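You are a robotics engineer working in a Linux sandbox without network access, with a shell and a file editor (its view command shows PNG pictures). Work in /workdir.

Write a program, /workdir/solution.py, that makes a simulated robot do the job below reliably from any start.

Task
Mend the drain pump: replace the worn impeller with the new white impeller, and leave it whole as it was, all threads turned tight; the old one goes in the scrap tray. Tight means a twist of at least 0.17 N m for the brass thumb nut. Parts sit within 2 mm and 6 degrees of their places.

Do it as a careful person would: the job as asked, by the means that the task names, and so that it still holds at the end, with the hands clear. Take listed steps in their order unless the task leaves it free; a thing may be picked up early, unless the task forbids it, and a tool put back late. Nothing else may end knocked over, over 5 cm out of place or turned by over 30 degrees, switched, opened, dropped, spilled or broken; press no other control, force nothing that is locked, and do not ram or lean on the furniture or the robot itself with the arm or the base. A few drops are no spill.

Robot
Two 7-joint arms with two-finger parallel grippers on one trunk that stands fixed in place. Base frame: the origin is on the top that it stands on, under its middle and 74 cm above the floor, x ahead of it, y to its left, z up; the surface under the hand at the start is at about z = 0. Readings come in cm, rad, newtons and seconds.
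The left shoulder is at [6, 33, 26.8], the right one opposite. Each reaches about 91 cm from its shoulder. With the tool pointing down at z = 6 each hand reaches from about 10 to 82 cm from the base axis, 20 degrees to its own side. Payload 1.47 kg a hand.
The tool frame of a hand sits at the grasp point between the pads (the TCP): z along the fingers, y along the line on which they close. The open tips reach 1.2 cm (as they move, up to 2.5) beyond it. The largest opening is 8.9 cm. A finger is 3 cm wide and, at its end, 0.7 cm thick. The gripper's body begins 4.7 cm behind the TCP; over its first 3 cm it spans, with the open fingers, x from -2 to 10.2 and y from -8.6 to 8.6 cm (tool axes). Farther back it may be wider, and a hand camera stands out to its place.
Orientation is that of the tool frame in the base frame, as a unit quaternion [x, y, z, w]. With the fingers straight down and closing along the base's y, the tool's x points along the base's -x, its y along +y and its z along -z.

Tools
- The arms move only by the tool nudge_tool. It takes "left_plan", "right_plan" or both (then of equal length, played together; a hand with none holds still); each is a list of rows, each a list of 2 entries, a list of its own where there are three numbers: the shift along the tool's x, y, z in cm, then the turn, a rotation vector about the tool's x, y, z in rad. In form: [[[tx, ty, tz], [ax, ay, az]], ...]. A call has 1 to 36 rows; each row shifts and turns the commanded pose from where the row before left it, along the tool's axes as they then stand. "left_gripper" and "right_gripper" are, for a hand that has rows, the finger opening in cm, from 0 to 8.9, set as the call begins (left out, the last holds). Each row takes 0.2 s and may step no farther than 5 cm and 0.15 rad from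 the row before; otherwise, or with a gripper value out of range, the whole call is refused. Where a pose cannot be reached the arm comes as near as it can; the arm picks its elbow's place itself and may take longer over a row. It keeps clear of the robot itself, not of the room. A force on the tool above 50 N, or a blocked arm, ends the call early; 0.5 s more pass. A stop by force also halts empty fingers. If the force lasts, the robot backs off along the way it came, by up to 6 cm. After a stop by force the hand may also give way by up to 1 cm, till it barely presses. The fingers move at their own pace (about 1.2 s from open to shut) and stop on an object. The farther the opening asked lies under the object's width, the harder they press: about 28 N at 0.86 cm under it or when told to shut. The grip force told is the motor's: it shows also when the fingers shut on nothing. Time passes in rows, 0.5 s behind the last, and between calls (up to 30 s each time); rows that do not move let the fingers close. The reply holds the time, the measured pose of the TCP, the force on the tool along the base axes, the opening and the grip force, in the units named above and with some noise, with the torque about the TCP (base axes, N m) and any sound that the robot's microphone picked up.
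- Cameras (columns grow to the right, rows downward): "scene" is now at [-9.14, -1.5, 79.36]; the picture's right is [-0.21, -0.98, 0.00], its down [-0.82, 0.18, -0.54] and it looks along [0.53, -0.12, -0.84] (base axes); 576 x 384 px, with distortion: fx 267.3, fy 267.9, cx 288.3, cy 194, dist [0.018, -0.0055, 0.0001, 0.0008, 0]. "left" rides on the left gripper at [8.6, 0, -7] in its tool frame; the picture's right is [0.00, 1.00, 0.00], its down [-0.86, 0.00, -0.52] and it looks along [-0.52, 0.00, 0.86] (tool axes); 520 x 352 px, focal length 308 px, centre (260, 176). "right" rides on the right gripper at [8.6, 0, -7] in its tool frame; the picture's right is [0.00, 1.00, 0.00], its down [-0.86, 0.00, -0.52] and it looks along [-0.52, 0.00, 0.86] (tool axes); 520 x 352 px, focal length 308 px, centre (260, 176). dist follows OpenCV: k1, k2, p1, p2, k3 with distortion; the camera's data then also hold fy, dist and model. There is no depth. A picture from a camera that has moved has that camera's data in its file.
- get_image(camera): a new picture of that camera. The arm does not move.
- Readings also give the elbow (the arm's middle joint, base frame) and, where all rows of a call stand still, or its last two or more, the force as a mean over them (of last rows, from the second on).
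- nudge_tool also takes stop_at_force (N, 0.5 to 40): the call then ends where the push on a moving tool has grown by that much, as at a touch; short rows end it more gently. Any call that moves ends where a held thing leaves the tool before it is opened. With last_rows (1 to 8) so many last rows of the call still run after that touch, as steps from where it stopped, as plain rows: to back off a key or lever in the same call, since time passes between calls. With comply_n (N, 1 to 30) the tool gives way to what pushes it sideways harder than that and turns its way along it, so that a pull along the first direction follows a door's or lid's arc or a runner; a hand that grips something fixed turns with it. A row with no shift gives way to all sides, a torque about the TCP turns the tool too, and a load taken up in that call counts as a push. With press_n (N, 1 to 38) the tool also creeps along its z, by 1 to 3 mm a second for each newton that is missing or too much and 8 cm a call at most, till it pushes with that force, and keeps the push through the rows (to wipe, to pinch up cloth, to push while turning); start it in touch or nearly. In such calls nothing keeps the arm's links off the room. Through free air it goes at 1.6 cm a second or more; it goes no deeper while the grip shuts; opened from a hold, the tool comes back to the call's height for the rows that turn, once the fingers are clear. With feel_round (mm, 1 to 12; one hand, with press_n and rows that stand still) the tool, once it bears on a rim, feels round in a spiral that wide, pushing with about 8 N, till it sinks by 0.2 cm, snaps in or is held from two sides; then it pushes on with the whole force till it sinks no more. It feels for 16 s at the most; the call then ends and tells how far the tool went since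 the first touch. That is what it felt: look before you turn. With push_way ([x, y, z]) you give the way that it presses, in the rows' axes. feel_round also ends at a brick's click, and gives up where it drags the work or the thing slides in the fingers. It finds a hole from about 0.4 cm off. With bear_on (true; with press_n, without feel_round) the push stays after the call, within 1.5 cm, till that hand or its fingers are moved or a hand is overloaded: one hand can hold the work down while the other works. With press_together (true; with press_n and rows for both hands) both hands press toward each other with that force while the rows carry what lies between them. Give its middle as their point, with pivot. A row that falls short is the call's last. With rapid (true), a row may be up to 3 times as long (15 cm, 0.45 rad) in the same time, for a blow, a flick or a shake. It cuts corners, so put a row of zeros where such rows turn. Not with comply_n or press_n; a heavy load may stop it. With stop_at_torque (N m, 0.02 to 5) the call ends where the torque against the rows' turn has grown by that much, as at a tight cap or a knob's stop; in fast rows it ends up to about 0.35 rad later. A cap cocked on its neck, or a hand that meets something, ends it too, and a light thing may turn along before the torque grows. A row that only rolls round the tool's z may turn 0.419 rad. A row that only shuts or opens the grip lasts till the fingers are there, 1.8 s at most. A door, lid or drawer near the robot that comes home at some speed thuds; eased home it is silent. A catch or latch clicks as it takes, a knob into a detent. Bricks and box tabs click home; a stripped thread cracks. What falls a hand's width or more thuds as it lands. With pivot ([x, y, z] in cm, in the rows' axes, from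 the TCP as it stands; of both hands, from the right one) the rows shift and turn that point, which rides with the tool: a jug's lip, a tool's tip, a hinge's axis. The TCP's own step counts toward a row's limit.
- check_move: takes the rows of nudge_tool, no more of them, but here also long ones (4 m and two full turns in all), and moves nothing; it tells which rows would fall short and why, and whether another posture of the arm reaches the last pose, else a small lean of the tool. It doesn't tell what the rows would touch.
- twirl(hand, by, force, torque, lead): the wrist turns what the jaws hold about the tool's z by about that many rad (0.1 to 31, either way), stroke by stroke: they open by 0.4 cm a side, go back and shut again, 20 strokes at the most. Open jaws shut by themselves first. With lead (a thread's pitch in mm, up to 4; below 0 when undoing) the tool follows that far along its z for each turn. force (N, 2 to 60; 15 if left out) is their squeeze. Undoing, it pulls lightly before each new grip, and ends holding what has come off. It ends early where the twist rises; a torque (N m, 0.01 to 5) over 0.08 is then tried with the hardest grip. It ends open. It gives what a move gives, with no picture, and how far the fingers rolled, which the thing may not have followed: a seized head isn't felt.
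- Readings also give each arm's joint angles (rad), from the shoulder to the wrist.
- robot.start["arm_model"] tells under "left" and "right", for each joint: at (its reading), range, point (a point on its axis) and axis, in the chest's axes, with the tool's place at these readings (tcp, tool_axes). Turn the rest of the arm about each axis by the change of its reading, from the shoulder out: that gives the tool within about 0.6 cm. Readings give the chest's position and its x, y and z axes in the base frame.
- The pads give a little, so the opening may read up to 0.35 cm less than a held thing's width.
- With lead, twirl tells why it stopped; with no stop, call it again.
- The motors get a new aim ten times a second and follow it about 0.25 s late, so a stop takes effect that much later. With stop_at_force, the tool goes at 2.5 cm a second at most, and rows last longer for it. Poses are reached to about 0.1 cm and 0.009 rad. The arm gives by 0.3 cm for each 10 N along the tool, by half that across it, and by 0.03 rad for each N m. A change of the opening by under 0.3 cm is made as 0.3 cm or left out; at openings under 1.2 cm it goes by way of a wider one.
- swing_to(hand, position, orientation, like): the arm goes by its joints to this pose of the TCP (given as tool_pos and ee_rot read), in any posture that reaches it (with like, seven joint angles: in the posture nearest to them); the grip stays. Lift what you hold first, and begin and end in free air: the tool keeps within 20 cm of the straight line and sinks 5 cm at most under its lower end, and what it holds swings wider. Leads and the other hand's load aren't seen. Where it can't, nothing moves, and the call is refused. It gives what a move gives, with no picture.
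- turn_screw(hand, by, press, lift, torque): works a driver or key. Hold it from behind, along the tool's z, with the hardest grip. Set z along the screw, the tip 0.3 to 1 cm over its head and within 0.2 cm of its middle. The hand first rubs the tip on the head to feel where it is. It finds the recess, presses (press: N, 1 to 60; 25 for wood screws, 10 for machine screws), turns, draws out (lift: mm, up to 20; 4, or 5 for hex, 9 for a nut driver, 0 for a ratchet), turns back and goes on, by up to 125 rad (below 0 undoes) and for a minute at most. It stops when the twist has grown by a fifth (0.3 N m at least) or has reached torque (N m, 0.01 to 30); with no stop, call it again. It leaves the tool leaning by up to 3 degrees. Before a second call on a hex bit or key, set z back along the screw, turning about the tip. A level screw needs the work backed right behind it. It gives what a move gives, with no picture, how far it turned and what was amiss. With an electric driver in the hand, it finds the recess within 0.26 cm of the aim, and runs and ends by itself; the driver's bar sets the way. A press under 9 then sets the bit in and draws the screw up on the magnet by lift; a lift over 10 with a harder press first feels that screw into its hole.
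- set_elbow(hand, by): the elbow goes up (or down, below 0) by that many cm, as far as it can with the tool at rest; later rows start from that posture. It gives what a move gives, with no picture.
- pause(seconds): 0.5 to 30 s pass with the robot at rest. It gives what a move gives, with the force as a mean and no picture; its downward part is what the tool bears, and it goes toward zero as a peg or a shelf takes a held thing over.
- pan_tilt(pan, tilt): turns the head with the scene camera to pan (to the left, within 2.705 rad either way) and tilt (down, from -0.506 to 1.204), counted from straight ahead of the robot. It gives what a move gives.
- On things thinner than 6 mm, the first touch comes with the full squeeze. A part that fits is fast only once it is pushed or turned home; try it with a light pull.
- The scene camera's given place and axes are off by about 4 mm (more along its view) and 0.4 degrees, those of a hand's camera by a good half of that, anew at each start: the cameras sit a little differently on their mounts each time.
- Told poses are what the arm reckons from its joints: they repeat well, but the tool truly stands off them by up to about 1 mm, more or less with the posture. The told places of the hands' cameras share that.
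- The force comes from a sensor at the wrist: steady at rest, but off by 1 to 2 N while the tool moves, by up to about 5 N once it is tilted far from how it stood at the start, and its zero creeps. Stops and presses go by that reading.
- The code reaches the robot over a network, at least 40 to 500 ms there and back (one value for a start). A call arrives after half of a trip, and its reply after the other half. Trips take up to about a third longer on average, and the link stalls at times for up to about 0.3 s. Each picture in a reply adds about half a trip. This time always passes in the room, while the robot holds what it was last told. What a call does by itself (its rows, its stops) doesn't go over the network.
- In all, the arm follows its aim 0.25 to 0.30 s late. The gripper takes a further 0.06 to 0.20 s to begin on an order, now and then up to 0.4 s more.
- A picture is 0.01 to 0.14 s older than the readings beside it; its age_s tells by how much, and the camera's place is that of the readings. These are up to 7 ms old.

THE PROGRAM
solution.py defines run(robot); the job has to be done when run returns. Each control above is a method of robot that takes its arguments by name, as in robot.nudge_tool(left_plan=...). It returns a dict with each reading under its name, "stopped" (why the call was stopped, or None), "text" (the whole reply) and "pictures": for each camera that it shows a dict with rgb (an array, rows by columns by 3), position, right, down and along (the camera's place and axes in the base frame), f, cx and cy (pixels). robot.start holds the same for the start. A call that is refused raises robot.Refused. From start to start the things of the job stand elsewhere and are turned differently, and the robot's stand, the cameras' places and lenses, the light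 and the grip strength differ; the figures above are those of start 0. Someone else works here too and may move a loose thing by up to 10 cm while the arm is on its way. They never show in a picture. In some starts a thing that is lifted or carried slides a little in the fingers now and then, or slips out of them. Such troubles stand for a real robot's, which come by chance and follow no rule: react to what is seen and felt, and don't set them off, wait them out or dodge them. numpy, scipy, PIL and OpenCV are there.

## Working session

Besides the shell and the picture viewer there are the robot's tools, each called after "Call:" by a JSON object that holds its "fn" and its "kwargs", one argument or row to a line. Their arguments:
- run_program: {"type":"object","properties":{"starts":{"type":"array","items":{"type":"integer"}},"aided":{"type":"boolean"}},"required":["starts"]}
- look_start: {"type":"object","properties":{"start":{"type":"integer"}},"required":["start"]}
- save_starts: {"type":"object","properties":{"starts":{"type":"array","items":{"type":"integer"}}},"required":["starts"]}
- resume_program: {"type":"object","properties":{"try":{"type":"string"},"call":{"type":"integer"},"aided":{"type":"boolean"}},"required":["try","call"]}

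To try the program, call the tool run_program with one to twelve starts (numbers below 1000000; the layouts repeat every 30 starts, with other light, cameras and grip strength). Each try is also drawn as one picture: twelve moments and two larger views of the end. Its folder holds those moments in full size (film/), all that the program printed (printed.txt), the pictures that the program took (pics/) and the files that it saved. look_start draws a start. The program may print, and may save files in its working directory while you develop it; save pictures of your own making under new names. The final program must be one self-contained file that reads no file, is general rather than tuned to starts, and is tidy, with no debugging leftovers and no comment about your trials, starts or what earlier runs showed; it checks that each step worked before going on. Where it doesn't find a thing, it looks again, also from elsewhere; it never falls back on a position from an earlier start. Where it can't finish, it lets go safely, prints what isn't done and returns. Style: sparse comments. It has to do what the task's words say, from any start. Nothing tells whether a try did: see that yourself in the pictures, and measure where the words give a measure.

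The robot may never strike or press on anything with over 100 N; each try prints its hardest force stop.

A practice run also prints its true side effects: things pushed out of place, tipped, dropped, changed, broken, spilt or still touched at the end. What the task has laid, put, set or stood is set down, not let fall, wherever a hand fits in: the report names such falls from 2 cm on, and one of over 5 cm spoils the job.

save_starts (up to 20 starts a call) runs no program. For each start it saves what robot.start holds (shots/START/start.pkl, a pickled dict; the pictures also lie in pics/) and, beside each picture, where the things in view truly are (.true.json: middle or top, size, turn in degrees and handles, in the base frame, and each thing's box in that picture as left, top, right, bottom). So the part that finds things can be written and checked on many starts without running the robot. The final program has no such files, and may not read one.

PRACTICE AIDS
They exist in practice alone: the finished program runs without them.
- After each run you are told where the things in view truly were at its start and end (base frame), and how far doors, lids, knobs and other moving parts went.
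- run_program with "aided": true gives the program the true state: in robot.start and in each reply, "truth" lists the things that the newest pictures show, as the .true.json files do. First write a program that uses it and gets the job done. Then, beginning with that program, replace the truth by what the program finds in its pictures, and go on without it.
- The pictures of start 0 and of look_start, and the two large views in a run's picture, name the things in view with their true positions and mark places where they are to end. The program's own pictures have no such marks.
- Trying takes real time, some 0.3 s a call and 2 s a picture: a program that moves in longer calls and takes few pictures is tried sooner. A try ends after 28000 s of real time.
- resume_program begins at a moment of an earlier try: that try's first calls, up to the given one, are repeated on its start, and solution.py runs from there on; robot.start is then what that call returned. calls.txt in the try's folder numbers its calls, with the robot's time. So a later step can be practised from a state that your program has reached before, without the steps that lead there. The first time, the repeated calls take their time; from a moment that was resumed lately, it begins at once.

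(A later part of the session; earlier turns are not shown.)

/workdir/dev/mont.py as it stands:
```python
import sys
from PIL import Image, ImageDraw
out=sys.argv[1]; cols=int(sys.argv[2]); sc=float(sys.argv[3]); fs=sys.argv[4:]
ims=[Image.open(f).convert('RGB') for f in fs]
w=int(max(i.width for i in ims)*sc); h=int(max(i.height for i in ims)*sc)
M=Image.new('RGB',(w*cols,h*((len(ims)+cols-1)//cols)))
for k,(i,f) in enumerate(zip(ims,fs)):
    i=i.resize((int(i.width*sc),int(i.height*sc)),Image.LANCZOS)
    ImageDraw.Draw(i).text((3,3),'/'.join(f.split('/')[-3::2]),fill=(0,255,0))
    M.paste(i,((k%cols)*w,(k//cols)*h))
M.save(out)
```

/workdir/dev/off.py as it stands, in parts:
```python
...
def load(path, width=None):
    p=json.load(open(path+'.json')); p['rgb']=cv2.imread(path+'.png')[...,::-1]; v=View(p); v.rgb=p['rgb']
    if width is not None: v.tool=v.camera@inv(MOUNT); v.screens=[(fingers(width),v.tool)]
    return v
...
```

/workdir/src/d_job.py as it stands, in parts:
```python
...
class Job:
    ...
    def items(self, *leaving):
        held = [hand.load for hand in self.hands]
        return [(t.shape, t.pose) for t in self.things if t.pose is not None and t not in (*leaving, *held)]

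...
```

```bash
cd /workdir; sed -n 1,290p src/d_job.py
```

```text
# The job

LEVEL = np.array([0.5, 0.5, 0.02, 0.002, 0.002, 0.15])
CLOSE = np.array([0.2, 0.2, 0.2, 0.04, 0.04, 0.1])
GOOD_FIT = 0.38


class Job:
    def __init__(self, robot):
        self.robot = robot
        self.hands = [Hand(robot, 'left'), Hand(robot, 'right')]
        self.hand = self.table = None
        self.failures, self.dice = 0, np.random.default_rng(0)
        self.nuts = [Part(f'{side} thumb nut', NUT, 'brass', (0, y, 12.8), 2.5, 0.95, 0.64, 0)
                     for side, y in zip(('first', 'second'), STUDS)]
        self.lid = Part('lid', LID, 'blue', Z * 11.4, 3.05, 3.95, 2.1, np.pi)
        self.housing = Part('housing', HOUSING, 'pale', Z * PLATE_TOP, 4.4, 4.3, 0.65, TURN)
        self.worn = Part('worn impeller', IMPELLER, 'brown', Z * PLATE_TOP, 4.2, 0.9, 0.65, np.pi / 2)
        self.new = Part('white impeller', IMPELLER, 'pale', Z * PLATE_TOP, 4.2, 0.9, 0.65, np.pi / 2, seated=False)
        self.parts = [*self.nuts, self.lid, self.housing, self.worn, self.new]
        self.plate, self.motor = Thing('pump', PLATE), Thing('motor', MOTOR)
        self.tray, self.leaflet = Thing('scrap tray', TRAY), Thing('leaflet', LEAFLET)
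        self.columns = [Thing('robot', COLUMN, pose((x, y, 0))) for x, y in [(-2, 0), *(h.base for h in self.hands)]]
        self.things = [*self.parts, self.plate, self.motor, self.tray, self.leaflet, *self.columns]

    def steps(self):
        steps = [('find the pump and the white impeller', self.survey)]
        for part in (*self.nuts, self.lid, self.housing):
            steps.append((f'take off the {part.name}', lambda part=part: self.transfer(part, self.park)))
        steps.append(('put the worn impeller in the scrap tray', lambda: self.transfer(self.worn, self.scrap)))
        for part in (self.new, self.housing, self.lid, *self.nuts):
            steps.append((f'fit the {part.name}', lambda part=part: self.transfer(part, self.fit)))
        return steps

    def attempt(self, step):
        for self.failures in range(10):
            try:
                if self.failures:
                    self.back_off()
                return step()
            except Mishap as mishap:
                print(f'Trying again: {mishap}.')
        raise Stuck('the step kept failing')

    # What is where

    def items(self, *leaving):
        held = [hand.load for hand in self.hands]
        return [(t.shape, t.pose) for t in self.things if t.pose is not None and t not in (*leaving, *held)]

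    def pump_parts(self):
        return [self.plate, self.motor, *(part for part in self.parts if part.seated)]

    def place_pump(self, T):
        self.plate.pose = self.motor.pose = T
        for part in self.parts:
            if part.seated:
                part.pose = T @ part.seat

    def pump_outlines(self, views):
        """The pump as it is now assembled, in the form that adjust takes."""
        shown = [t for t in self.pump_parts() if t is not self.motor and not (t is self.worn and self.housing.seated)]
        return [(view, t.shape, t.pose, [(o.shape, o.pose) for o in shown if o is not t])
                for view in views for t in shown]

    # Moving about

    def route(self, T, opening=None, hand=None):
        rooms = [Room(self.items(), around, around / 2) for around in (3.0, 1.5, 0.25)]
        pump = pose(X * 20) if self.plate.pose is None else self.plate.pose
        return (hand or self.hand).route(T, rooms, pump, opening)

    def travel(self, T, opening=None, hand=None):
        (hand or self.hand).glide(self.route(T, opening, hand), opening)

    def hover(self, T, opening=None):
        """Go to T, or as much above it as there is room."""
        gap = Room(self.items(), 2.0, 1.0).clearance(move(T, self.hand.bulk(opening)))
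        self.travel(raised(T, max(0, -gap)), opening)

    def stand_aside(self, hand):
        aside = tool((22, 64 * hand.side, 38), 2.2 * hand.side)
        if distance(hand.pose, aside) > 3:
            self.travel(aside, hand=hand)

    def use(self, hand):
        if hand is not self.hand:
            if self.hand:
                self.stand_aside(self.hand)
            self.hand = hand
        if hand.pump is None:
            self.calibrate()
        self.place_pump(hand.pump)

    def hands_for(self, *poses):
        """Both hands, the one first that reaches all the poses more easily."""
        def effort(hand):
            radii = np.array([hand.polar(T)[0] for T in poses])
            return max(0, 25 - radii.min(), radii.max() - 66) * 10 + (hand is not self.hand) * 20 + abs(radii[0] - 45)
        return sorted(self.hands, key=effort)

    def ranked(self, grips, opening, leaving, hand=None):
        """Of the tool poses, those that leave the gripper room, each with its cost."""
        hand = hand or self.hand
        rooms = [Room(self.items(*leaving), around, around / 2) for around in (0.25, 1.25, 3.0)]
        points, out = surface(gripper(opening)), []
        points = np.vstack([points, points - Z * 3, points - Z * 6])
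        for T in grips:
            strain, P = hand.strain(T), move(T, points)
            if strain <= 1 and rooms[0].clearance(P) > -0.05:
                cramp = 2 * (rooms[1].clearance(P) < -0.05) + (rooms[2].clearance(P) < -0.05)
                out.append((3 * strain ** 2 + cramp + 3 * slant(T) ** 2 + 0.15 * abs(hand.roll(T) - hand.roll(hand.aim))
                            + self.failures * self.dice.random(), T))
        return sorted(out, key=lambda entry: entry[0])

    # Finding things

    def overview(self, pan=0.0, tilt_down=1.0):
        for hand in self.hands:
            self.stand_aside(hand)
        self.robot.pan_tilt(pan=pan, tilt=tilt_down)
        return View(self.robot.get_image(camera='scene')['pictures']['scene'])

    def survey(self):
        for pan, tilt_down in ((0.0, 1.0), (0.35, 0.9), (-0.35, 0.9), (0.0, 1.2)):
            view = self.table = self.overview(pan, tilt_down)
            everywhere = np.ones(view.size, bool)
            lids = match_blobs(view, LID, view.mask('blue'), everywhere, [self.lid.seat], np.arange(8) * np.pi / 8, 0.35)
            for _, T in lids:
                if norm(T[:2, 3]) < 70 and self.find_pump(view, T @ inv(self.lid.seat)):
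                    self.approach(self.new)
                    return
        raise Stuck('the pump was not found')

    def find_pump(self, view, T):
        """Take T as a guess at the pump's pose, note what stands around it, and check it from close by."""
        self.place_pump(T)
        top = hulls(blobs(view.mask('wood'))[:1], view.size)
        free = ~grown(~top, 2) & view.unhidden([(t.shape, t.pose) for t in self.pump_parts()])
        boards = match_blobs(view, LEAFLET, ~view.mask('wood'), free, [pose()], np.arange(-3, 4) * 0.2, 0.7)
        self.leaflet.pose = next((A for _, A in boards if A[0, 3] > 30), None)
        for thing in (self.tray, self.new):
            thing.pose = next(iter(self.sightings(view, thing)), None)
        try:
            self.use(self.hands_for(T)[0])
        except Mishap:
            return False
        return True

    def calibrate(self):
        """Fit the pump's pose and the camera's place on the hand to views from four sides."""
        hand, views = self.hand, []
        over = self.plate.pose[:3, 3] + Z * (23.0 if self.lid.seated else 21.0)
        rolls = np.array([0.6, 2.1, 3.6, 5.1])
        for roll in rolls if hand.roll(hand.aim) < np.pi else rolls[::-1]:
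            self.hover(tool(over, hand.polar(pose(over))[1] + hand.side * roll), 7.0)
            views.append(hand.look())
        guesses, mount, fits = [self.plate.pose], hand.mount, []
        if not any(other.pump is not None for other in self.hands):
            lids = [match_blobs(view, LID, view.mask('blue'), view.unhidden(), [self.lid.seat],
                                np.arange(8) * np.pi / 8, 0.35)[:1] for view in views]
            guesses = [T @ inv(self.lid.seat) @ upright(0 * Z, yaw)
                       for _, T in sorted(sum(lids, []), key=lambda f: -f[0])[:2] for yaw in (0, np.pi)]

        def scene(x, guess):
            self.place_pump(nudged(guess, x[:3], Z * x[3]))
            for view in views:
                view.camera = view.tool @ mount @ pose(x[4:7], rot(x[7:]))
            return self.pump_outlines(views)

        for guess in guesses:
            spread = [1, 1, 0.05, 0.1, 0.3, 0.3, 0.3, 0.008, 0.008, 0.008]
            x, score = adjust(lambda x: scene(x, guess), spread, (18, 8, 4, 3, 2, 1.5, 1.5))
            outlet = [view.share('pale', shape, T, others) for view, shape, T, others in scene(x, guess)
                      if shape is HOUSING]
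            fits.append((score + 0.25 * sum(outlet), score, x, guess))
        _, score, x, guess = max(fits, key=lambda fit: fit[0], default=(0, 0, None, None))
        if score < 0.45:
            raise Mishap('the pump was not seen where it was expected')
        scene(x, guess)
        hand.pump, hand.mount = self.plate.pose, mount @ pose(x[4:7], rot(x[7:]))

    def sightings(self, view, thing):
        """Poses on the table in which the thing may be showing in that view."""
        colour, period = ('red', np.pi) if thing is self.tray else (thing.colour, thing.period)
        free = view.unhidden(self.items(thing, *self.columns))
        yaws = np.arange(0, period + 0.01, np.pi / 8)
        found = match_blobs(view, thing.shape, view.mask(colour), free, [pose()], yaws, 0.62)
        return [T for _, T in found if 0 < T[0, 3] < 78 and abs(T[1, 3]) < 60]

    def recognise(self, view, part):
        """The part's exact pose in a close view, or None."""
        others, fits = self.items(part, *self.columns), []
        guesses = [part.pose] if part.seated else self.sightings(view, part)[:4]
        for guess in guesses:
            T, score = refine([view], part.shape, guess, LEVEL, others)
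            if score > GOOD_FIT and view.share(part.colour, part.shape, T, others) > 0.35:
                fits.append((score, T))
        if not fits:
            return None
        T = max(fits, key=lambda fit: fit[0])[1]
        if part.period < TURN:
            turn = rotvec(T[:3, :3].T @ part.pose[:3, :3])[2]
            T = T @ upright(0 * Z, turn - wrap(turn, part.period) if part.period else turn)
        return T

    def guesses(self, thing):
        """Poses worth a close look: the last known one, then what ever wider views show."""
        last = thing.pose
        if last is not None:
            yield last
        centre = self.plate.pose if last is None else last
        for places in ([centre[:2, 3]], [(22, 25), (42, 25), (42, -25), (22, -25)]):
            for x, y in places:
                for roll in (0.9, 2.2, 3.5, 4.8):
                    spot = pose((x, y, 0))
                    if not self.hand.load:
                        self.use(self.hands_for(spot)[0])
                    radius, bearing = self.hand.polar(spot)
                    p = self.hand.base + np.clip(radius, 28, 62) * np.array([np.cos(bearing), np.sin(bearing)])
                    self.hover(tool([*p, 25], bearing + self.hand.side * roll), None if self.hand.load else 7.0)
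                    yield from self.sightings(self.hand.look(), thing)[:1]
            yield from self.sightings(self.overview(), thing)[:3]

    def choose_grip(self, part, T):
        """Switch to a hand that can grip the part at T and bring it to the pump; return the tool's pose."""
        goals = [self.plate.pose] + [self.tray.pose] * (part is self.worn and self.tray.pose is not None)
        for kind in [part.grips] if part.seated else [part.grips, part.leaning_grips]:
            grips = self.clear_of_studs(kind(T)) if part.seated and part.shape is IMPELLER else kind(T)
            for hand in self.hands_for(T, *goals):
                options = []
                for cost, grip in self.ranked(grips, part.opening, self.pump_parts() if part.seated else [part], hand)[:12]:
                    seats = self.seatings(part, inv(grip) @ T, hand)
                    crosswise = part in (self.lid, self.housing) and abs(grip[:3, 1] @ T[:3, 1]) < 0.5
                    options.append((cost + 2 * crosswise + (seats[0][0] if seats else 20), grip))
                for _, grip in sorted(options, key=lambda option: option[0])[:8]:
                    self.use(hand)
                    if hand.can_follow(self.route(backed(grip, 6.0), part.opening) + [grip]):
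                        return grip
        return None

    def clear_of_studs(self, grips):
        return [T for T in grips if abs(T[:3, 1] @ self.plate.pose[:3, 1]) < 0.5]

    def seatings(self, part, held, hand):
        """The tool poses that put the held part on its seat, with their costs."""
        if slant(held) > 0.25 or abs(move(held, Z * part.band)[0]) > 0.8:
            return []
        turns = {NUT: 16, IMPELLER: 4}.get(part.shape, 1)
        seat = self.plate.pose @ part.seat
        options = [seat @ upright(0 * Z, TURN * k / turns) @ inv(held) for k in range(turns)]
        if part.shape is IMPELLER:
            options = self.clear_of_studs(options)
        return self.ranked(options, part.opening, self.pump_parts(), hand)

    def approach(self, part):
        """Find the part and hover over it; return the tool's pose for gripping it."""
        for guess in self.guesses(part):
            for _ in range(3):
                part.pose = guess
                grip = self.choose_grip(part, guess)
                if grip is None:
                    break
                self.travel(backed(grip, 6.0), part.opening)
                T = self.recognise(self.hand.look(), part)
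                if T is None:
                    break
                part.pose = T
                shift, turn = difference(guess, T)
                if norm(shift) < 1.0 and (norm(turn) < 0.2 or part.shape is NUT):
                    return nudged(grip, shift) if part.shape is NUT else T @ inv(guess) @ grip
                guess = T
            if part.seated:
                raise Mishap(f'the {part.name} cannot be made out on its seat')
        raise Stuck(f'the {part.name} was not found within reach')

    # Handling parts

    def transfer(self, part, put):
        if self.hand.load is not part:
            self.fetch(part)
        put(part)

    def back_off(self):
        hand = self.hand
        if hand:
            if not hand.load and hand.width < 5.6:
                hand.grip(hand.width + 1.2)
            if hand.aim[2, 3] < 22:
```

```bash
cd /workdir; sed -n 290,540p src/d_job.py; cat dev/t7.py dev/off.py dev/t10.py dev/ed.py
```

```text
            if hand.aim[2, 3] < 22:
                hand.touch(raised(hand.aim, 6.0), 15, 1.0)

    def fetch(self, part):
        grip = self.approach(part)
        hand = self.hand
        hand.go(backed(grip, 3.0))
        if hand.touch(grip, 6):
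            raise Mishap(f'the fingers met something on the way down to the {part.name}')
        T = self.recognise(hand.look(), part)
        if T is None or distance(T, part.pose) > 0.3:
            part.pose = part.pose if T is None else T
            raise Mishap(f'the {part.name} has moved')
        part.pose = T
        if part.seated and part.shape is NUT:
            self.unscrew(part, grip)
        else:
            hand.grip(0)
        if abs(hand.width - part.width) > 0.4:
            raise Mishap(f'the fingers missed the {part.name}')
        hand.load, hand.held = part, inv(hand.pose) @ part.pose
        hand.held[1, 3] -= move(hand.held, Z * part.band)[1]
        if part.seated:
            rise = (SHAFT_TOP if part.shape is IMPELLER else STUD_TOP) + 1.5 - part.pose[2, 3]
            if hand.touch(raised(hand.aim, rise), 40, 0.3):
                hand.release()
                raise Mishap(f'the {part.name} does not come off')
            part.seated = False
        else:
            hand.go(raised(hand.aim, 4.0), 1.0)

    def unscrew(self, nut, grip):
        hand = self.hand
        rise = 0.0
        for _ in range(7):
            before = hand.pose[2, 3]
            stopped = hand.call('twirl', hand=hand.name, by=-31, force=25, lead=-1)
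            rise += hand.pose[2, 3] - before
            if 'come off' in stopped:
                nut.pose = raised(nut.pose, rise)
                return
            hand.grip(nut.opening)
            hand.go(tool([*grip[:2, 3], hand.pose[2, 3]], yaw_and_lean(hand.pose)[0]))
        raise Mishap(f'the {nut.name} does not come off its thread')

    def check_hold(self):
        """Measure how the load lies in the fingers, in case it has slid; return the view."""
        hand, part = self.hand, self.hand.load
        view = hand.look()
        last = hand.pose @ hand.held
        axes = hand.pose[:3, :3]
        x, y, z = axes.T
        spin = 0.2 if part.period else 0.001
        blob, free = view.mask(part.colour), view.unhidden()
        blob &= free & grown(view.silhouette((part.shape, last)), 35)
        steps = [(0.3 * x, 0 * Z), (0.3 * z, 0 * Z), (0 * Z, 0.1 * y), (0 * Z, spin / 2 * z)]
        guess = climb(lambda T: view.overlap(part.shape, T, blob, free), last, steps)[1]
        T, score = refine([view], part.shape, last, [0.05, 0.03, 0.01, 0.003, 0.005, spin / 10], axes=axes)
        for start in (last, guess):
            other, merit = refine([view], part.shape, start, [0.4, 0.04, 0.4, 0.01, 0.2, spin], axes=axes)
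            if merit > score + 0.04:
                T, score = other, merit
        if score < GOOD_FIT * 0.8:
            raise Mishap(f'the {part.name} cannot be made out in the fingers')
        hand.held = inv(hand.pose) @ T
        return view

    def free_spots(self, part):
        """Poses on bare table near the pump where the held part can be stood, the handiest first."""
        hand = self.hand
        pump = self.plate.pose[:2, 3]
        yaw = rotvec((hand.pose @ hand.held)[:3, :3])[2]
        spots = [upright((x, y, 0), yaw + turn) for x in np.arange(10, 66, 2.0) for y in np.arange(-50, 52, 2.0)
                 for turn in np.arange(4) * np.pi / 2]
        spots.sort(key=lambda T: norm(T[:2, 3] - pump) + 2 * abs(hand.roll(T @ inv(hand.held)) - hand.roll(hand.aim)))
        wood, bulk = self.table.mask('wood'), hand.bulk(part.opening)
        outline = part.shape.corners * [1, 1, 0]
        for spacing, strain in ((5.0, 0.3), (3.5, 0.6), (2.0, 0.9)):
            around, apart = Room(self.items(), spacing * 0.5, 1.0), Room(self.items(), spacing, 1.0)
            for T in spots:
                uv = self.table.project(move(T, outline))
                if (apart.clearance(move(T, outline)) >= 0 and hand.strain(T @ inv(hand.held)) < strain
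                        and self.table.inside(uv).all() and wood[tuple(uv.round().astype(int).T[::-1])].all()
                        and around.clearance(move(T @ inv(hand.held), bulk)) > -0.2):
                    yield T

    def park(self, part):
        hand, refused = self.hand, []
        self.check_hold()
        for T in self.free_spots(part):
            if any(distance(T, other) < 7 for other in refused):
                continue
            route = self.route(raised(T @ inv(hand.held), 7.0))
            if not hand.can_follow(route + [T @ inv(hand.held)]):
                refused.append(T)
                continue
            hand.glide(route)
            view = self.check_hold()
            room = Shape([slab(*(2 * abs(part.shape.corners[:, :2]).max(0) + 3), 0, 0.1)])
            hiding = [(part.shape, hand.pose @ hand.held), *self.items(*self.columns)]
            if view.share('wood', room, T, hiding) > 0.9:
                return self.set_down(part, T)
            refused.append(T)
        raise Stuck(f'there is no room to put the {part.name} down')

    def set_down(self, part, T):
        hand = self.hand
        hand.go(raised(T @ inv(hand.held), 1.2))
        self.check_hold()
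        touched = hand.touch(raised(T @ inv(hand.held), -0.7), 4, 0.2)
        if not touched or abs((hand.pose @ hand.held)[2, 3] - T[2, 3]) > 0.5:
            raise Mishap(f'the {part.name} did not meet the surface where it should')
        hand.release()
        hand.go(backed(hand.aim, 6.0), 1.0)
        others = self.items(part, self.tray, *self.columns)
        T, score = refine([hand.look()], part.shape, upright([*part.pose[:2, 3], T[2, 3]], rotvec(part.pose[:3, :3])[2]), LEVEL, others)
        if score < GOOD_FIT * 0.8:
            raise Mishap(f'the {part.name} does not stand where it was put')
        part.pose = T

    def scrap(self, part):
        hand = self.hand
        self.check_hold()
        for guess in self.guesses(self.tray):
            for _ in range(3):
                self.tray.pose = guess
                floors = [raised(guess, TRAY_FLOOR) @ upright(0 * Z, TURN * k / 8) for k in range(8)]
                options = self.ranked([T @ inv(hand.held) for T in floors], part.opening, [self.tray])
                if not options:
                    raise Mishap('the tray is out of reach')
                self.travel(raised(options[0][1], 10.0))
                view = self.check_hold()
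                view.screens.append((part.shape, hand.pose @ hand.held))
                seen = self.sightings(view, self.tray)
                if not seen:
                    break
                if distance(seen[0], guess) < 1.0:
                    return self.set_down(part, nudged(options[0][1], difference(guess, seen[0])[0]) @ hand.held)
                guess = seen[0]
        raise Stuck('the scrap tray was not found')

    def fit(self, part):
        hand = self.hand
        self.check_hold()
        options = self.seatings(part, hand.held, hand)
        if not options:
            self.park(part)
            raise Mishap(f'the {part.name} has to be gripped anew')
        seat = options[0][1] @ hand.held
        entry = (SHAFT_TOP if part.shape is IMPELLER else STUD_TOP) - seat[2, 3]
        started = {NUT: 0.8, IMPELLER: 1.25}.get(part.shape, 0.15)
        self.travel(raised(seat @ inv(hand.held), entry + 2.0))
        for offset in (0 * X, 0 * X, X, -X, Y, -Y):
            self.check_hold()
            hand.go(raised(nudged(seat, 0.1 * offset) @ inv(hand.held), entry + 0.5), 1.0)
            hand.touch(raised(nudged(seat, 0.1 * offset) @ inv(hand.held), -0.4), 8, 0.25)
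            if (hand.pose @ hand.held)[2, 3] - seat[2, 3] < started:
                break
            hand.touch(raised(hand.aim, seat[2, 3] + entry + 1.5 - (hand.pose @ hand.held)[2, 3]), 30)
        else:
            raise Mishap(f'the {part.name} does not go on')
        if part.shape is IMPELLER:
            hand.touch(raised(hand.aim, -1.5), 20, 0.2)
        hand.release()
        part.seated = True
        if part.shape is NUT:
            self.tighten(part)
        elif part.shape is IMPELLER:
            self.push_home(part)
        hand.touch(raised(hand.aim, 6.0), 15, 1.0)
        self.check_seat(part, seat)

    def push_home(self, part):
        hand = self.hand
        top = part.seat[2, 3] + part.shape.height + fingertip(0)
        over = tool([*self.plate.pose[:2, 3], top], yaw_and_lean(hand.aim)[0])
        hand.touch(raised(hand.aim, 5.0), 15, 1.0)
        hand.go(raised(over, 2.0), opening=0)
        hand.grip(0)
        hand.touch(raised(over, -0.5), 6, 0.2)
        hand.press(38, 3.0)
        hand.go(raised(hand.aim, 3.0), 1.0)
        hand.grip(part.opening)

    def tighten(self, nut):
        hand = self.hand
        seat = self.plate.pose @ nut.seat

        def centre(z):
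            hand.grip(nut.opening)
            hand.go(tool([*seat[:2, 3], z], yaw_and_lean(hand.pose)[0]), 1.0)

        centre(nut.pose[2, 3] + nut.reach)
        for _ in range(6):
            stopped = hand.call('twirl', hand=hand.name, by=31, force=15, lead=1, torque=0.3)
            centre(max(hand.pose[2, 3], seat[2, 3] + nut.reach - 0.05))
            if 'twist' in stopped or 'torque' in stopped:
                break
        for _ in range(5):
            bearing = hand.polar(seat)[1]
            start = tool(seat[:3, 3] + Z * nut.reach, bearing + hand.side * np.pi + 0.5)
            hand.glide(hand.route(start))
            hand.grip(0)
            if abs(hand.width - nut.width) > 0.4:
                raise Mishap(f'the {nut.name} is not on its stud')
            turn = [nudged(hand.aim, 0 * Z, -Z * angle) for angle in np.arange(0.03, 1.0, 0.03)]
            stopped = hand.follow(turn, stop_at_torque=0.27)
            hand.grip(nut.opening)
            if 'torque' in stopped:
                return
        raise Mishap(f'the {nut.name} does not get tight')

    def check_seat(self, part, seat):
        hand = self.hand
        part.pose = seat
        T, score = refine([hand.look()], part.shape, seat, CLOSE, self.items(part, self.motor, *self.columns))
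        shift, turn = difference(seat, T)
        if score < GOOD_FIT or norm(shift) > 0.2:
            raise Mishap(f'the {part.name} is not on its seat')

    def withdraw(self):
        hand = self.hand
        if hand:
            if hand.load:
                self.park(hand.load)
            self.stand_aside(hand)


def run(robot):
    job = Job(robot)
    steps = job.steps()
    try:
        while steps:
            job.attempt(steps[0][1])
            steps.pop(0)
    except (Stuck, Mishap, robot.Refused) as trouble:
        print(f'Stopped: {trouble}. Not done: {"; ".join(name for name, _ in steps)}.')
    try:
        job.attempt(job.withdraw)
    except (Stuck, Mishap, robot.Refused) as trouble:
        print(f'The arm could not withdraw: {trouble}.')
exec(open('/workdir/dev/off.py').read())
import pickle
def views(run):
    V=pickle.load(open(f'runs/{run}/views.pkl','rb'))
    files=[f[:-5] for f in sorted(glob.glob(f'runs/{run}/pics/*.json'),key=lambda f:int(f.split('/')[-1].split('_')[0])) if 'scene' not in f and '/000_' not in f]
    out={}
    for d,f in zip(V,files):
        out[d['n']]=(d,f)
    return out
def get(d,f):
    v=load(f); v.tool=d['tool']; v.camera=d['camera']; v.screens=[(fingers(d['width']),v.tool)]; return v
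def firstfail(run):
    L=open(f'runs/{run}/trace.txt').read().split('\n'); out=[]
    for i,l in enumerate(L):
        if l.startswith('   recognised') and ' None ' in l:
            j=i
            while 'get_image' not in L[j]: j-=1
            out.append((int(L[j].split()[0][1:]), l.split('recognised ')[1].split(' None')[0]))
    return out
SH={'nut':NUT,'impeller':IMPELLER,'lid':LID,'housing':HOUSING}
if __name__=='__main__':
  ims=[]
  for s in (3,9,15,7,18,22,2,0):
    run=f'022_start{s}'; W=views(run)
    for n,name in firstfail(run)[:2]:
        d,f=W[n]; v=get(d,f); T=d['things'][name]; sh=SH[name.split()[-1]]
        if T is None: continue
        own=v.silhouette((sh,T))&v.unhidden()
        print(s,n,name,f,np.percentile(v.chroma[:,own],[10,50,90],axis=1).T.round(2).tolist() if own.any() else None)
        c=v.project(T[:3,3]); ims.append(cv2.getRectSubPix(cv2.resize(np.ascontiguousarray(v.rgb),None,fx=1.5,fy=1.5),(330,300),tuple(map(float,c*1.5))))
  save('v/a.png',ims,5)
import sys,json,re,glob
exec(''.join(open(f'/workdir/src/{n}.py').read() for n in ('a_geometry','b_vision','c_hand','d_job')))
_a = np.array([-0.5173, 0, 0.8558]); MOUNT = pose((8.58, 0, -7.055), np.c_[Y, np.cross(_a, Y), _a])
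def load(path, width=None):
    p=json.load(open(path+'.json')); p['rgb']=cv2.imread(path+'.png')[...,::-1]; v=View(p); v.rgb=p['rgb']
    if width is not None: v.tool=v.camera@inv(MOUNT); v.screens=[(fingers(width),v.tool)]
    return v
def draw(view, items, box=None, sc=2):
    im = cv2.resize(np.ascontiguousarray(view.rgb), None, fx=sc, fy=sc, interpolation=cv2.INTER_CUBIC); U=[np.zeros((0,2))]
    for k, (s, T) in enumerate(items):
        P, uv, n = view.outline(s, T, [it for j, it in enumerate(items) if j != k]); U.append(uv)
        for u in uv: cv2.circle(im, tuple(np.round((u + 0.5) * sc - 0.5).astype(int)), 1, (0, 255, 0), -1)
    U=np.vstack(U)
    if box and len(U): im = cv2.getRectSubPix(im, box, tuple(map(float, (U.min(0) + U.max(0)) / 2 * sc)))
    return im
def save(path, ims, cols):
    h = max(i.shape[0] for i in ims); w = max(i.shape[1] for i in ims)
    M = np.zeros((h * ((len(ims) + cols - 1) // cols), w * cols, 3), np.uint8)
    for k, i in enumerate(ims): M[k // cols * h:][:i.shape[0], k % cols * w:][:, :i.shape[1]] = i
    cv2.imwrite(path, M[..., ::-1])
def ps(T): return f'{np.round(T[:3,3],2)} yaw {np.degrees(np.arctan2(T[1,0],T[0,0])):.1f} tilt {np.degrees(tilt(T)):.1f}'
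exec(open('/workdir/dev/off.py').read())
import pickle,time
class R:
    start=pickle.load(open('shots/2/start.pkl','rb'))
    def check_move(self,**k): return {'text':'every row is in reach'}
def show(path): print('   ',len(path),[np.round(T[:3,3]).astype(int).tolist() for T in path[::max(1,len(path)//8)]+path[-1:]])
def setup(pump,leaf,tray):
    j=Job(R()); P=pose((*pump,0)); j.place_pump(P)
    for h in j.hands:
        pass
        h.pump=P; h.aim=h.pose=tool((22, 64 * h.side, 38), 2.2 * h.side); h.joints=[1.09,0,0,0,0,0,2.2+1.09-np.pi-1.09*1] ; h.joints=[h.side*0+(-1.09),0,0,0,0,0,2.2-np.pi-1.09]
    j.leaflet.pose=upright((*leaf[:2],0),leaf[2]); j.tray.pose=pose((*tray,0)); j.hand=None
    j.use=lambda h: setattr(j,'hand',h)
    return j
if __name__=='__main__':
  for pump,leaf,tray,name,p,yaw in (((31.8,-10),(53,-0.5,0.07),(26,-42),'new',(22.6,33.6),0.1),((31.8,5),(63,7,0),(34,-25),'new',(30.7,17.6),0.64),((31.8,-5),(63,-20,0),(28,-27),'nut',(28.4,3.9),0),((21.8,0),(45.7,0,0),(32,-31),'new',(11.9,14.3),0.9),((36.8,-10),(61.3,-22.8,-0.09),(32,-40),'new',(52.2,5.6),0.1),((31.8,-5),(63,-20,0),(28,-27),'nut',(38.8,-5),0),((31.8,-5),(63,-20,0),(28,-27),'nut',(24.7,-5),0)):
    j=setup(pump,leaf,tray); part=j.new if name=='new' else j.nuts[1]; part.seated=False; T=part.pose=upright((*p,0),yaw)
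    t=time.time(); g=j.choose_grip(part,T); print(name,p,'%.1fs'%(time.time()-t), g is not None and (j.hand.name,np.round(g[:3,3],1),[np.round(x,2) for x in yaw_and_lean(g)]))
    if g is not None: show(j.route(backed(g,6),part.opening))
def sub(f,*pairs):
    s=open(f).read()
    for a,b in pairs:
        assert s.count(a)==1,(f,s.count(a),a)
        s=s.replace(a,b)
    open(f,'w').write(s)
def swap(f,start,end,new):
    s=open(f).read(); a=s.index(start); b=s.index(end,a+1) if end else len(s)
    open(f,'w').write(s[:a]+new+s[b:])
```

```bash
cd /workdir; ls runs/026_start7 runs/026_start7/film; head -c 1500 runs/026_start7/printed.txt; grep -n -E '^(==|!!|   sight)' runs/026_start7/trace.txt | head -40 | cut -c1-260; grep -n 'passed its' runs/026_start7/trace.txt | head -2 | cut -c1-400; python - <<'E'
import json
for t in json.load(open('shots/7/pics/000_scene.true.json')) if 1 else []:
    print(t if isinstance(t,str) else {k:v for k,v in t.items() if k in('name','centre','size','yaw')})
E
```

```text
runs/026_start7:
calls.txt
film
film.png
pics
printed.txt
solution.py
trace.txt
views.pkl

runs/026_start7/film:
00_0s.png
01_10s.png
02_43s.png
03_57s.png
04_72s.png
05_93s.png
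06_113s.png
07_134s.png
08_154s.png
09_176s.png
10_212s.png
11_238s.png
Trying again: the left arm did not get to its goal.
Trying again: the left arm did not get to its goal.
Trying again: the left arm did not get to its goal.
Trying again: the left arm did not get to its goal.
Trying again: the left arm did not get to its goal.
Trying again: the left arm did not get to its goal.
Trying again: the left arm did not get to its goal.
Trying again: the left arm did not get to its goal.
Trying again: the left arm did not get to its goal.
Trying again: the left arm did not get to its goal.
Stopped: the step kept failing. Not done: find the pump and the white impeller; take off the first thumb nut; take off the second thumb nut; take off the lid; take off the housing; put the worn impell
cpu 20
1:== survey 
6:   sightings scrap tray ['[26.78, -26.81, 0.0] yaw 103.8 tilt 0.0', '[26.82, -26.9, 0.0] yaw 103.9 tilt 0.0']
7:   sightings white impeller []
8:== calibrate 
21:== approach white impeller
24:   sightings white impeller ['[76.67, 9.42, 0.0] yaw 53.7 tilt 0.0', '[76.86, 9.41, 0.0] yaw 51.9 tilt 0.0']
30:!! approach: the left arm did not get to its goal [([41.1, -4.3, 1.2], -165.0, 0, [0.0, 2.3])]
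33:== survey 
37:   sightings scrap tray ['[26.79, -26.81, 0.0] yaw 103.8 tilt 0.0', '[26.94, -26.92, -0.0] yaw 105.6 tilt 0.0']
38:   sightings white impeller []
39:== approach white impeller
42:   sightings white impeller ['[76.95, 9.48, 0.0] yaw 53.7 tilt 0.0', '[77.0, 9.58, 0.0] yaw 51.9 tilt 0.0']
48:!! approach: the left arm did not get to its goal [([41.1, -4.3, 1.2], -165.0, 0, [0.0, 2.3])]
51:== survey 
55:   sightings scrap tray ['[26.81, -26.8, 0.0] yaw 103.8 tilt 0.0', '[26.85, -26.9, 0.0] yaw 102.2 tilt 0.0']
56:   sightings white impeller []
57:== approach white impeller
60:   sightings white impeller ['[76.87, 9.38, 0.0] yaw 60.6 tilt 0.0', '[76.91, 9.39, 0.0] yaw 65.6 tilt 0.0']
67:!! approach: the left arm did not get to its goal [([41.1, -4.3, 1.2], -165.0, 0, [0.0, 2.3])]
70:== survey 
74:   sightings scrap tray ['[26.93, -26.78, -0.0] yaw 103.8 tilt 0.0', '[26.83, -26.9, 0.0] yaw 105.6 tilt 0.0']
75:   sightings white impeller []
76:== approach white impeller
79:   sightings white impeller ['[76.7, 9.78, 0.0] yaw 55.3 tilt 0.0', '[76.73, 9.69, 0.0] yaw 57.2 tilt 0.0']
85:!! approach: the left arm did not get to its goal [([41.1, -4.3, 1.2], -165.0, 0, [0.0, 2.3])]
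88:== survey 
92:   sightings scrap tray ['[26.89, -26.82, 0.0] yaw 103.8 tilt 0.0', '[26.92, -27.07, 0.0] yaw 104.8 tilt 0.0']
93:   sightings white impeller []
94:== approach white impeller
97:   sightings white impeller ['[76.5, 9.39, 0.0] yaw 57.0 tilt 0.0', '[76.56, 9.34, 0.0] yaw 53.7 tilt 0.0']
103:!! approach: the left arm did not get to its goal [([41.1, -4.3, 1.2], -165.0, 0, [0.0, 2.3])]
106:== survey 
110:   sightings scrap tray ['[26.89, -26.82, 0.0] yaw 103.8 tilt 0.0', '[26.92, -27.07, 0.0] yaw 104.8 tilt 0.0']
111:   sightings white impeller []
112:== approach white impeller
115:   sightings white impeller ['[76.62, 9.71, 0.0] yaw 53.7 tilt 0.0', '[76.63, 9.83, 0.0] yaw 58.8 tilt 0.0']
123:!! approach: the left arm did not get to its goal [([41.1, -4.3, 1.2], -165.0, 0, [0.0, 2.3])]
126:== survey 
130:   sightings scrap tray ['[26.81, -26.78, 0.0] yaw 103.8 tilt 0.0', '[26.97, -26.89, 0.0] yaw 103.0 tilt 0.0']
131:   sightings white impeller []
29:#20 nudge l n28 {'left_gripper': 5.4} t42 p[70.98, 5.78, 29.49] y2.22 l[0.04, 0.31] F[0.6, -0.5, -0.8] w5.4 g0.0 j7 -0.618 stops so far: 1, the hardest at 65 N | stopped in row 23 (left hand): the force on the tool passed its limit at 65 N (the readings are from after the stop); the commanded pose is now the measured one
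47:#32 nudge l n28 {'left_gripper': 5.4} t63 p[71.26, 5.86, 30.03] y2.21 l[0.06, 0.33] F[0.1, -0.4, 0.8] w5.4 g0.1 j7 -0.705 stops so far: 2, the hardest at 67 N | stopped in row 23 (left hand): the force on the tool passed its limit at 67 N (the readings are from after the stop); the commanded pose is now the measured one
time_s
things
```

```bash
cd /workdir; grep -n -E '^(==|!!|   AFTER)' runs/026_start13/trace.txt | tail -42 | head -30 | cut -c1-330; echo; grep -n -E 'AFTER|slipped' runs/026_*/trace.txt | cut -c1-200
```

```text
162:== fetch housing
163:== approach housing
175:== park housing
187:== set_down housing
200:== fetch worn impeller
201:== approach worn impeller
213:== scrap worn impeller
226:== set_down worn impeller
239:== fetch white impeller
240:== approach white impeller
256:== fit white impeller
264:   AFTER SLIP [('white impeller', [22.6, 29.7, 1.3], 153), ('pump housing', [36.7, 16.0, 2.6], 0), ('inlet lid', [42.1, -19.9, 2.2], 0), ('brass thumb nut', [24.0, 0.0, 0.8], 0), ('brass thumb nut', [22.0, -8.0, 0.8], 0), ('worn impeller', [36.8, -36.9, 1.6], 0), ('scrap tray inside', None, None), ('leaflet', [61.6, -0.8, 13
265:!! fit: the white impeller slipped out of the fingers [([22.6, 29.7, 1.3], 89.0, 153, [-1.0, 3.6])]
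269:== fetch white impeller
270:== approach white impeller
350:== calibrate 
415:!! approach: the left arm did not get to its goal [([22.6, 29.7, 1.3], 89.0, 154, [-0.9, 3.5])]
417:== fetch white impeller
418:== approach white impeller
420:!! approach: the left arm did not get to its goal [([22.6, 29.7, 1.3], 89.0, 154, [-0.9, 3.5])]
422:== fetch white impeller
423:== approach white impeller
425:!! approach: the left arm did not get to its goal [([22.6, 29.7, 1.3], 89.0, 154, [-0.9, 3.5])]
427:== fetch white impeller
428:== approach white impeller
430:!! approach: the left arm did not get to its goal [([22.6, 29.7, 1.3], 89.0, 154, [-0.9, 3.5])]
432:== fetch white impeller
433:== approach white impeller
435:!! approach: the left arm did not get to its goal [([22.6, 29.7, 1.3], 89.0, 154, [-0.9, 3.5])]
437:== fetch white impeller

runs/026_start12/trace.txt:56:   AFTER SLIP [('white impeller', [28.5, 7.6, 1.2], 0), ('pump housing', [35.3, -5.0, 9.4], 0), ('inlet lid', [36.8, -5.0, 13.6], 0), ('brass thumb nut', [30.2, -18.4, 1.
runs/026_start12/trace.txt:57:!! park: the first thumb nut slipped out of the fingers [([30.2, -18.4, 1.3], 161.0, 90, [-0.1, 2.6]), ([36.8, -10.4, 13.5], -90.0, 0, [12.8, 14.3])]
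runs/026_start12/trace.txt:58:Trying again: the first thumb nut slipped out of the fingers.
runs/026_start13/trace.txt:264:   AFTER SLIP [('white impeller', [22.6, 29.7, 1.3], 153), ('pump housing', [36.7, 16.0, 2.6], 0), ('inlet lid', [42.1, -19.9, 2.2], 0), ('brass thumb nut', [24.0, 0.0, 
runs/026_start13/trace.txt:265:!! fit: the white impeller slipped out of the fingers [([22.6, 29.7, 1.3], 89.0, 153, [-1.0, 3.6])]
runs/026_start13/trace.txt:266:Trying again: the white impeller slipped out of the fingers.
runs/026_start2/trace.txt:135:   AFTER SLIP [('white impeller', [22.6, 33.6, 1.2], 0), ('pump housing', [30.3, -10.0, 9.4], 0), ('inlet lid', [31.8, -10.0, 13.6], 0), ('brass thumb nut', [18.0, -6.0, 
runs/026_start2/trace.txt:136:!! set_down: the second thumb nut slipped out of the fingers [([18.0, -6.0, 0.8], 160.0, 0, [0.0, 1.5]), ([36.0, -24.0, 0.8], 102.0, 0, [0.0, 1.5])]
runs/026_start2/trace.txt:137:Trying again: the second thumb nut slipped out of the fingers.
runs/026_start4/trace.txt:271:   AFTER SLIP [('white impeller', [30.7, 17.6, 1.2], 0), ('pump housing', [30.3, 5.0, 9.4], 0), ('inlet lid', [41.2, 11.2, 2.2], 0), ('brass thumb nut', [20.1, -4.0, 0.8]
runs/026_start4/trace.txt:272:!! park: the lid slipped out of the fingers [([41.2, 11.2, 2.2], -79.0, 0, [0.0, 4.4])]
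runs/026_start4/trace.txt:273:Trying again: the lid slipped out of the fingers.
runs/026_start4/trace.txt:319:   AFTER SLIP [('white impeller', [30.7, 17.6, 1.2], 0), ('pump housing', [30.3, 5.0, 9.4], 0), ('inlet lid', [41.2, 11.2, 2.2], 0), ('brass thumb nut', [20.1, -4.0, 0.8]
runs/026_start4/trace.txt:320:!! fetch: the lid slipped out of the fingers [([41.2, 11.2, 2.2], -78.0, 0, [0.0, 4.4])]
runs/026_start4/trace.txt:321:Trying again: the lid slipped out of the fingers.
runs/026_start8/trace.txt:446:   AFTER SLIP []
runs/026_start8/trace.txt:447:!! fit: the second thumb nut slipped out of the fingers []
runs/026_start8/trace.txt:448:Trying again: the second thumb nut slipped out of the fingers.
```

```bash
cd /workdir; sed -n '256,263p;408,421p' runs/026_start13/trace.txt | cut -c1-420; echo; sed -n '436,446p' runs/026_start8/trace.txt | cut -c1-300;  sed -n '50,55p' runs/026_start12/trace.txt | cut -c1-300; python - <<'E'
import json
for t in json.load(open('shots/7/pics/000_scene.true.json'))['things']: print({k:v for k,v in t.items() if k in('name','centre','size','yaw')})
E
python dev/mont.py v/a.png 2 1 runs/026_start7/film/02_43s.png $(ls runs/026_start7/pics/*scene.png | sed -n 2p) $(ls runs/026_start7/pics/*left.png | sed -n '4p;6p')
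```

```text
== fit white impeller
#128 get_image {'camera': 'right'}
     refine 0.54 [25.51, 8.3, 3.96] yaw 20.6 tilt 0.0 moved [-0.01, -0.02, -0.0]
     refine 0.57 [25.55, 8.22, 3.88] yaw 20.6 tilt 0.6 moved [0.03, -0.1, -0.08]
     refine 0.57 [25.55, 8.22, 3.88] yaw 20.6 tilt 0.6 moved [0.03, -0.1, -0.12]
   held [-0.03, -0.01, 2.69] [-0.003, 0.0, 1.574] [25.51, 8.3, 3.96] yaw 20.6 tilt 0.0 [([25.5, 8.3, 5.1], 21.0, 0, [4.0, 6.3])]
#129 nudge r n12  t596 p[36.47, -4.3, 18.22] y-1.56 l[0.0, 0.01] F[-0.4, -0.2, 0.2] w2.08 g1.2 j7 -0.894 heard: thud | stopped in row 10 (right hand): the held thing left the tool; the commanded pose is now the measured one
#130 get_image {'camera': 'right'}
#218 nudge l n31 {'left_gripper': 7.0} t824 p[23.0, -23.09, 24.92] y-0.37 l[-0.0, 0.0] F[-0.4, 0.2, 0.3] w7.0 g0.1 j7 -2.302 left hand out of reach, approached as far as the arm can: row 31 (row 31: the arm would meet the other arm; short by 2.2 cm and 0.035 rad)
#219 get_image {'camera': 'left'}
   sightings white impeller []
#220 nudge l n15 {'left_gripper': 7.0} t829 p[21.94, -24.89, 39.88] y0.90 l[0.0, 0.0] F[-0.5, 0.4, 0.2] w7.0 g0.0 j7 -1.042 
#221 get_image {'camera': 'left'}
   sightings white impeller []
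#222 nudge l n10 {'left_gripper': 7.0} t832 p[21.98, -24.94, 33.75] y1.44 l[0.01, 0.0] F[-0.4, 0.3, -0.3] w7.0 g0.0 j7 -0.541 left hand out of reach, approached as far as the arm can: row 5 (row 5: the arm would meet the other arm; short by 1.3 cm and 0.122 rad)
!! approach: the left arm did not get to its goal [([22.6, 29.7, 1.3], 89.0, 154, [-0.9, 3.5])]
Trying again: the left arm did not get to its goal.
== fetch white impeller
== approach white impeller
#223 nudge l n21 {'left_gripper': 7.0} t834 p[15.01, -19.46, 40.52] y0.84 l[0.0, 0.0] F[-0.4, 0.8, -0.1] w7.0 g0.1 j7 -0.984 left hand out of reach, approached as far as the arm can: row 7 (row 7: the arm would meet the other arm; short by 0.3 cm and 0.017 rad)
!! approach: the left arm did not get to its goal [([22.6, 29.7, 1.3], 89.0, 154, [-0.9, 3.5])]
Trying again: the left arm did not get to its goal.

#218 nudge l n1 {'left_gripper': 0.0} t865 p[25.94, 9.91, 2.91] y0.00 l[0.0, 0.0] F[0.2, 0.0, 0.2] w2.44 g27.5 j7 -2.299 
#219 nudge l n5  t867 p[25.84, 9.98, 6.83] y0.00 l[0.0, 0.0] F[-0.2, 0.0, -0.8] w2.44 g28.6 j7 -2.302 
== fit second thumb nut
#220 get_image {'camera': 'left'}
     refine 0.81 [25.89, 9.97, 3.92] yaw -90.1 tilt 0.1 moved [0.01, 0.0, 0.0]
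     refine 0.82 [25.9, 9.97, 3.93] yaw -90.1 tilt 0.4 moved [0.02, 0.0, 0.0]
     refine 0.82 [25.9, 9.97, 3.93] yaw -90.1 tilt 0.4 moved [0.02, 0.0, 0.0]
   held [-0.06, 0.01, 2.91] [0.005, 0.001, -1.572] [25.89, 9.97, 3.92] yaw -90.1 tilt 0.1 [([36.8, 5.4, 13.6], -84.0, 0, [12.8, 14.3]), ([25.8, 9.9, 4.8], 50.0, 0, [4.0, 5.5])]
#221 nudge l n10  t869 p[28.73, 4.89, 18.57] y-0.00 l[0.0, 0.0] F[0.1, -0.2, -0.7] w0.0 g18.3 j7 -2.274 heard: thud | stopped in row 5 (left hand): the held thing left the tool; the commanded pose is now the measured one
#222 get_image {'camera': 'left'}
   AFTER SLIP []
     refine 0.66 [36.8, 0.36, 15.69] yaw -0.3 tilt 0.0 moved [0.02, -0.03, 0.0]
     refine 0.77 [36.79, 0.38, 15.77] yaw -0.3 tilt 1.2 moved [0.01, -0.01, 0.07]
     refine 0.78 [36.79, 0.39, 15.77] yaw -0.2 tilt 0.9 moved [0.01, -0.0, 0.08]
   held [-0.08, 0.01, 2.84] [-0.015, -0.029, 1.403] [36.79, 0.38, 15.77] yaw -0.3 tilt 1.2 [([36.8, 0.4, 16.5], 9.0, 0, [15.8, 17.3]), ([36.8, -10.4, 13.5], -90.0, 0, [12.8, 14.3])]
#32 nudge l n15  t244 p[29.99, -18.16, 10.04] y3.31 l[0.01, 0.03] F[0.5, 0.0, 0.7] w0.0 g17.6 j7 1.545 heard: thud | stopped in row 15 (left hand): the held thing left the tool; the commanded pose is now the measured one
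#33 get_image {'camera': 'left'}
{'name': 'white impeller', 'centre': [41.1, -4.3, 1.2], 'size': [4.2, 4.2, 2.3], 'yaw': -165.0}
{'name': 'pump housing', 'centre': [30.3, -5.0, 9.4], 'size': [13.0, 8.8, 5.2], 'yaw': -90.0}
{'name': 'inlet lid', 'centre': [31.8, -5.0, 13.6], 'size': [13.0, 4.8, 4.4], 'yaw': -90.0}
{'name': 'brass thumb nut', 'centre': [31.8, 0.4, 13.5], 'size': [2.5, 2.5, 1.5], 'yaw': -90.0}
{'name': 'brass thumb nut', 'centre': [31.8, -10.4, 13.5], 'size': [2.5, 2.5, 1.5], 'yaw': -90.0}
{'name': 'scrap tray inside', 'size': [9.6, 11.6], 'yaw': -76.0}
{'name': 'scrap tray', 'centre': [27.9, -26.9, 1.4], 'size': [11.0, 13.0, 2.8], 'yaw': -76.0}
```

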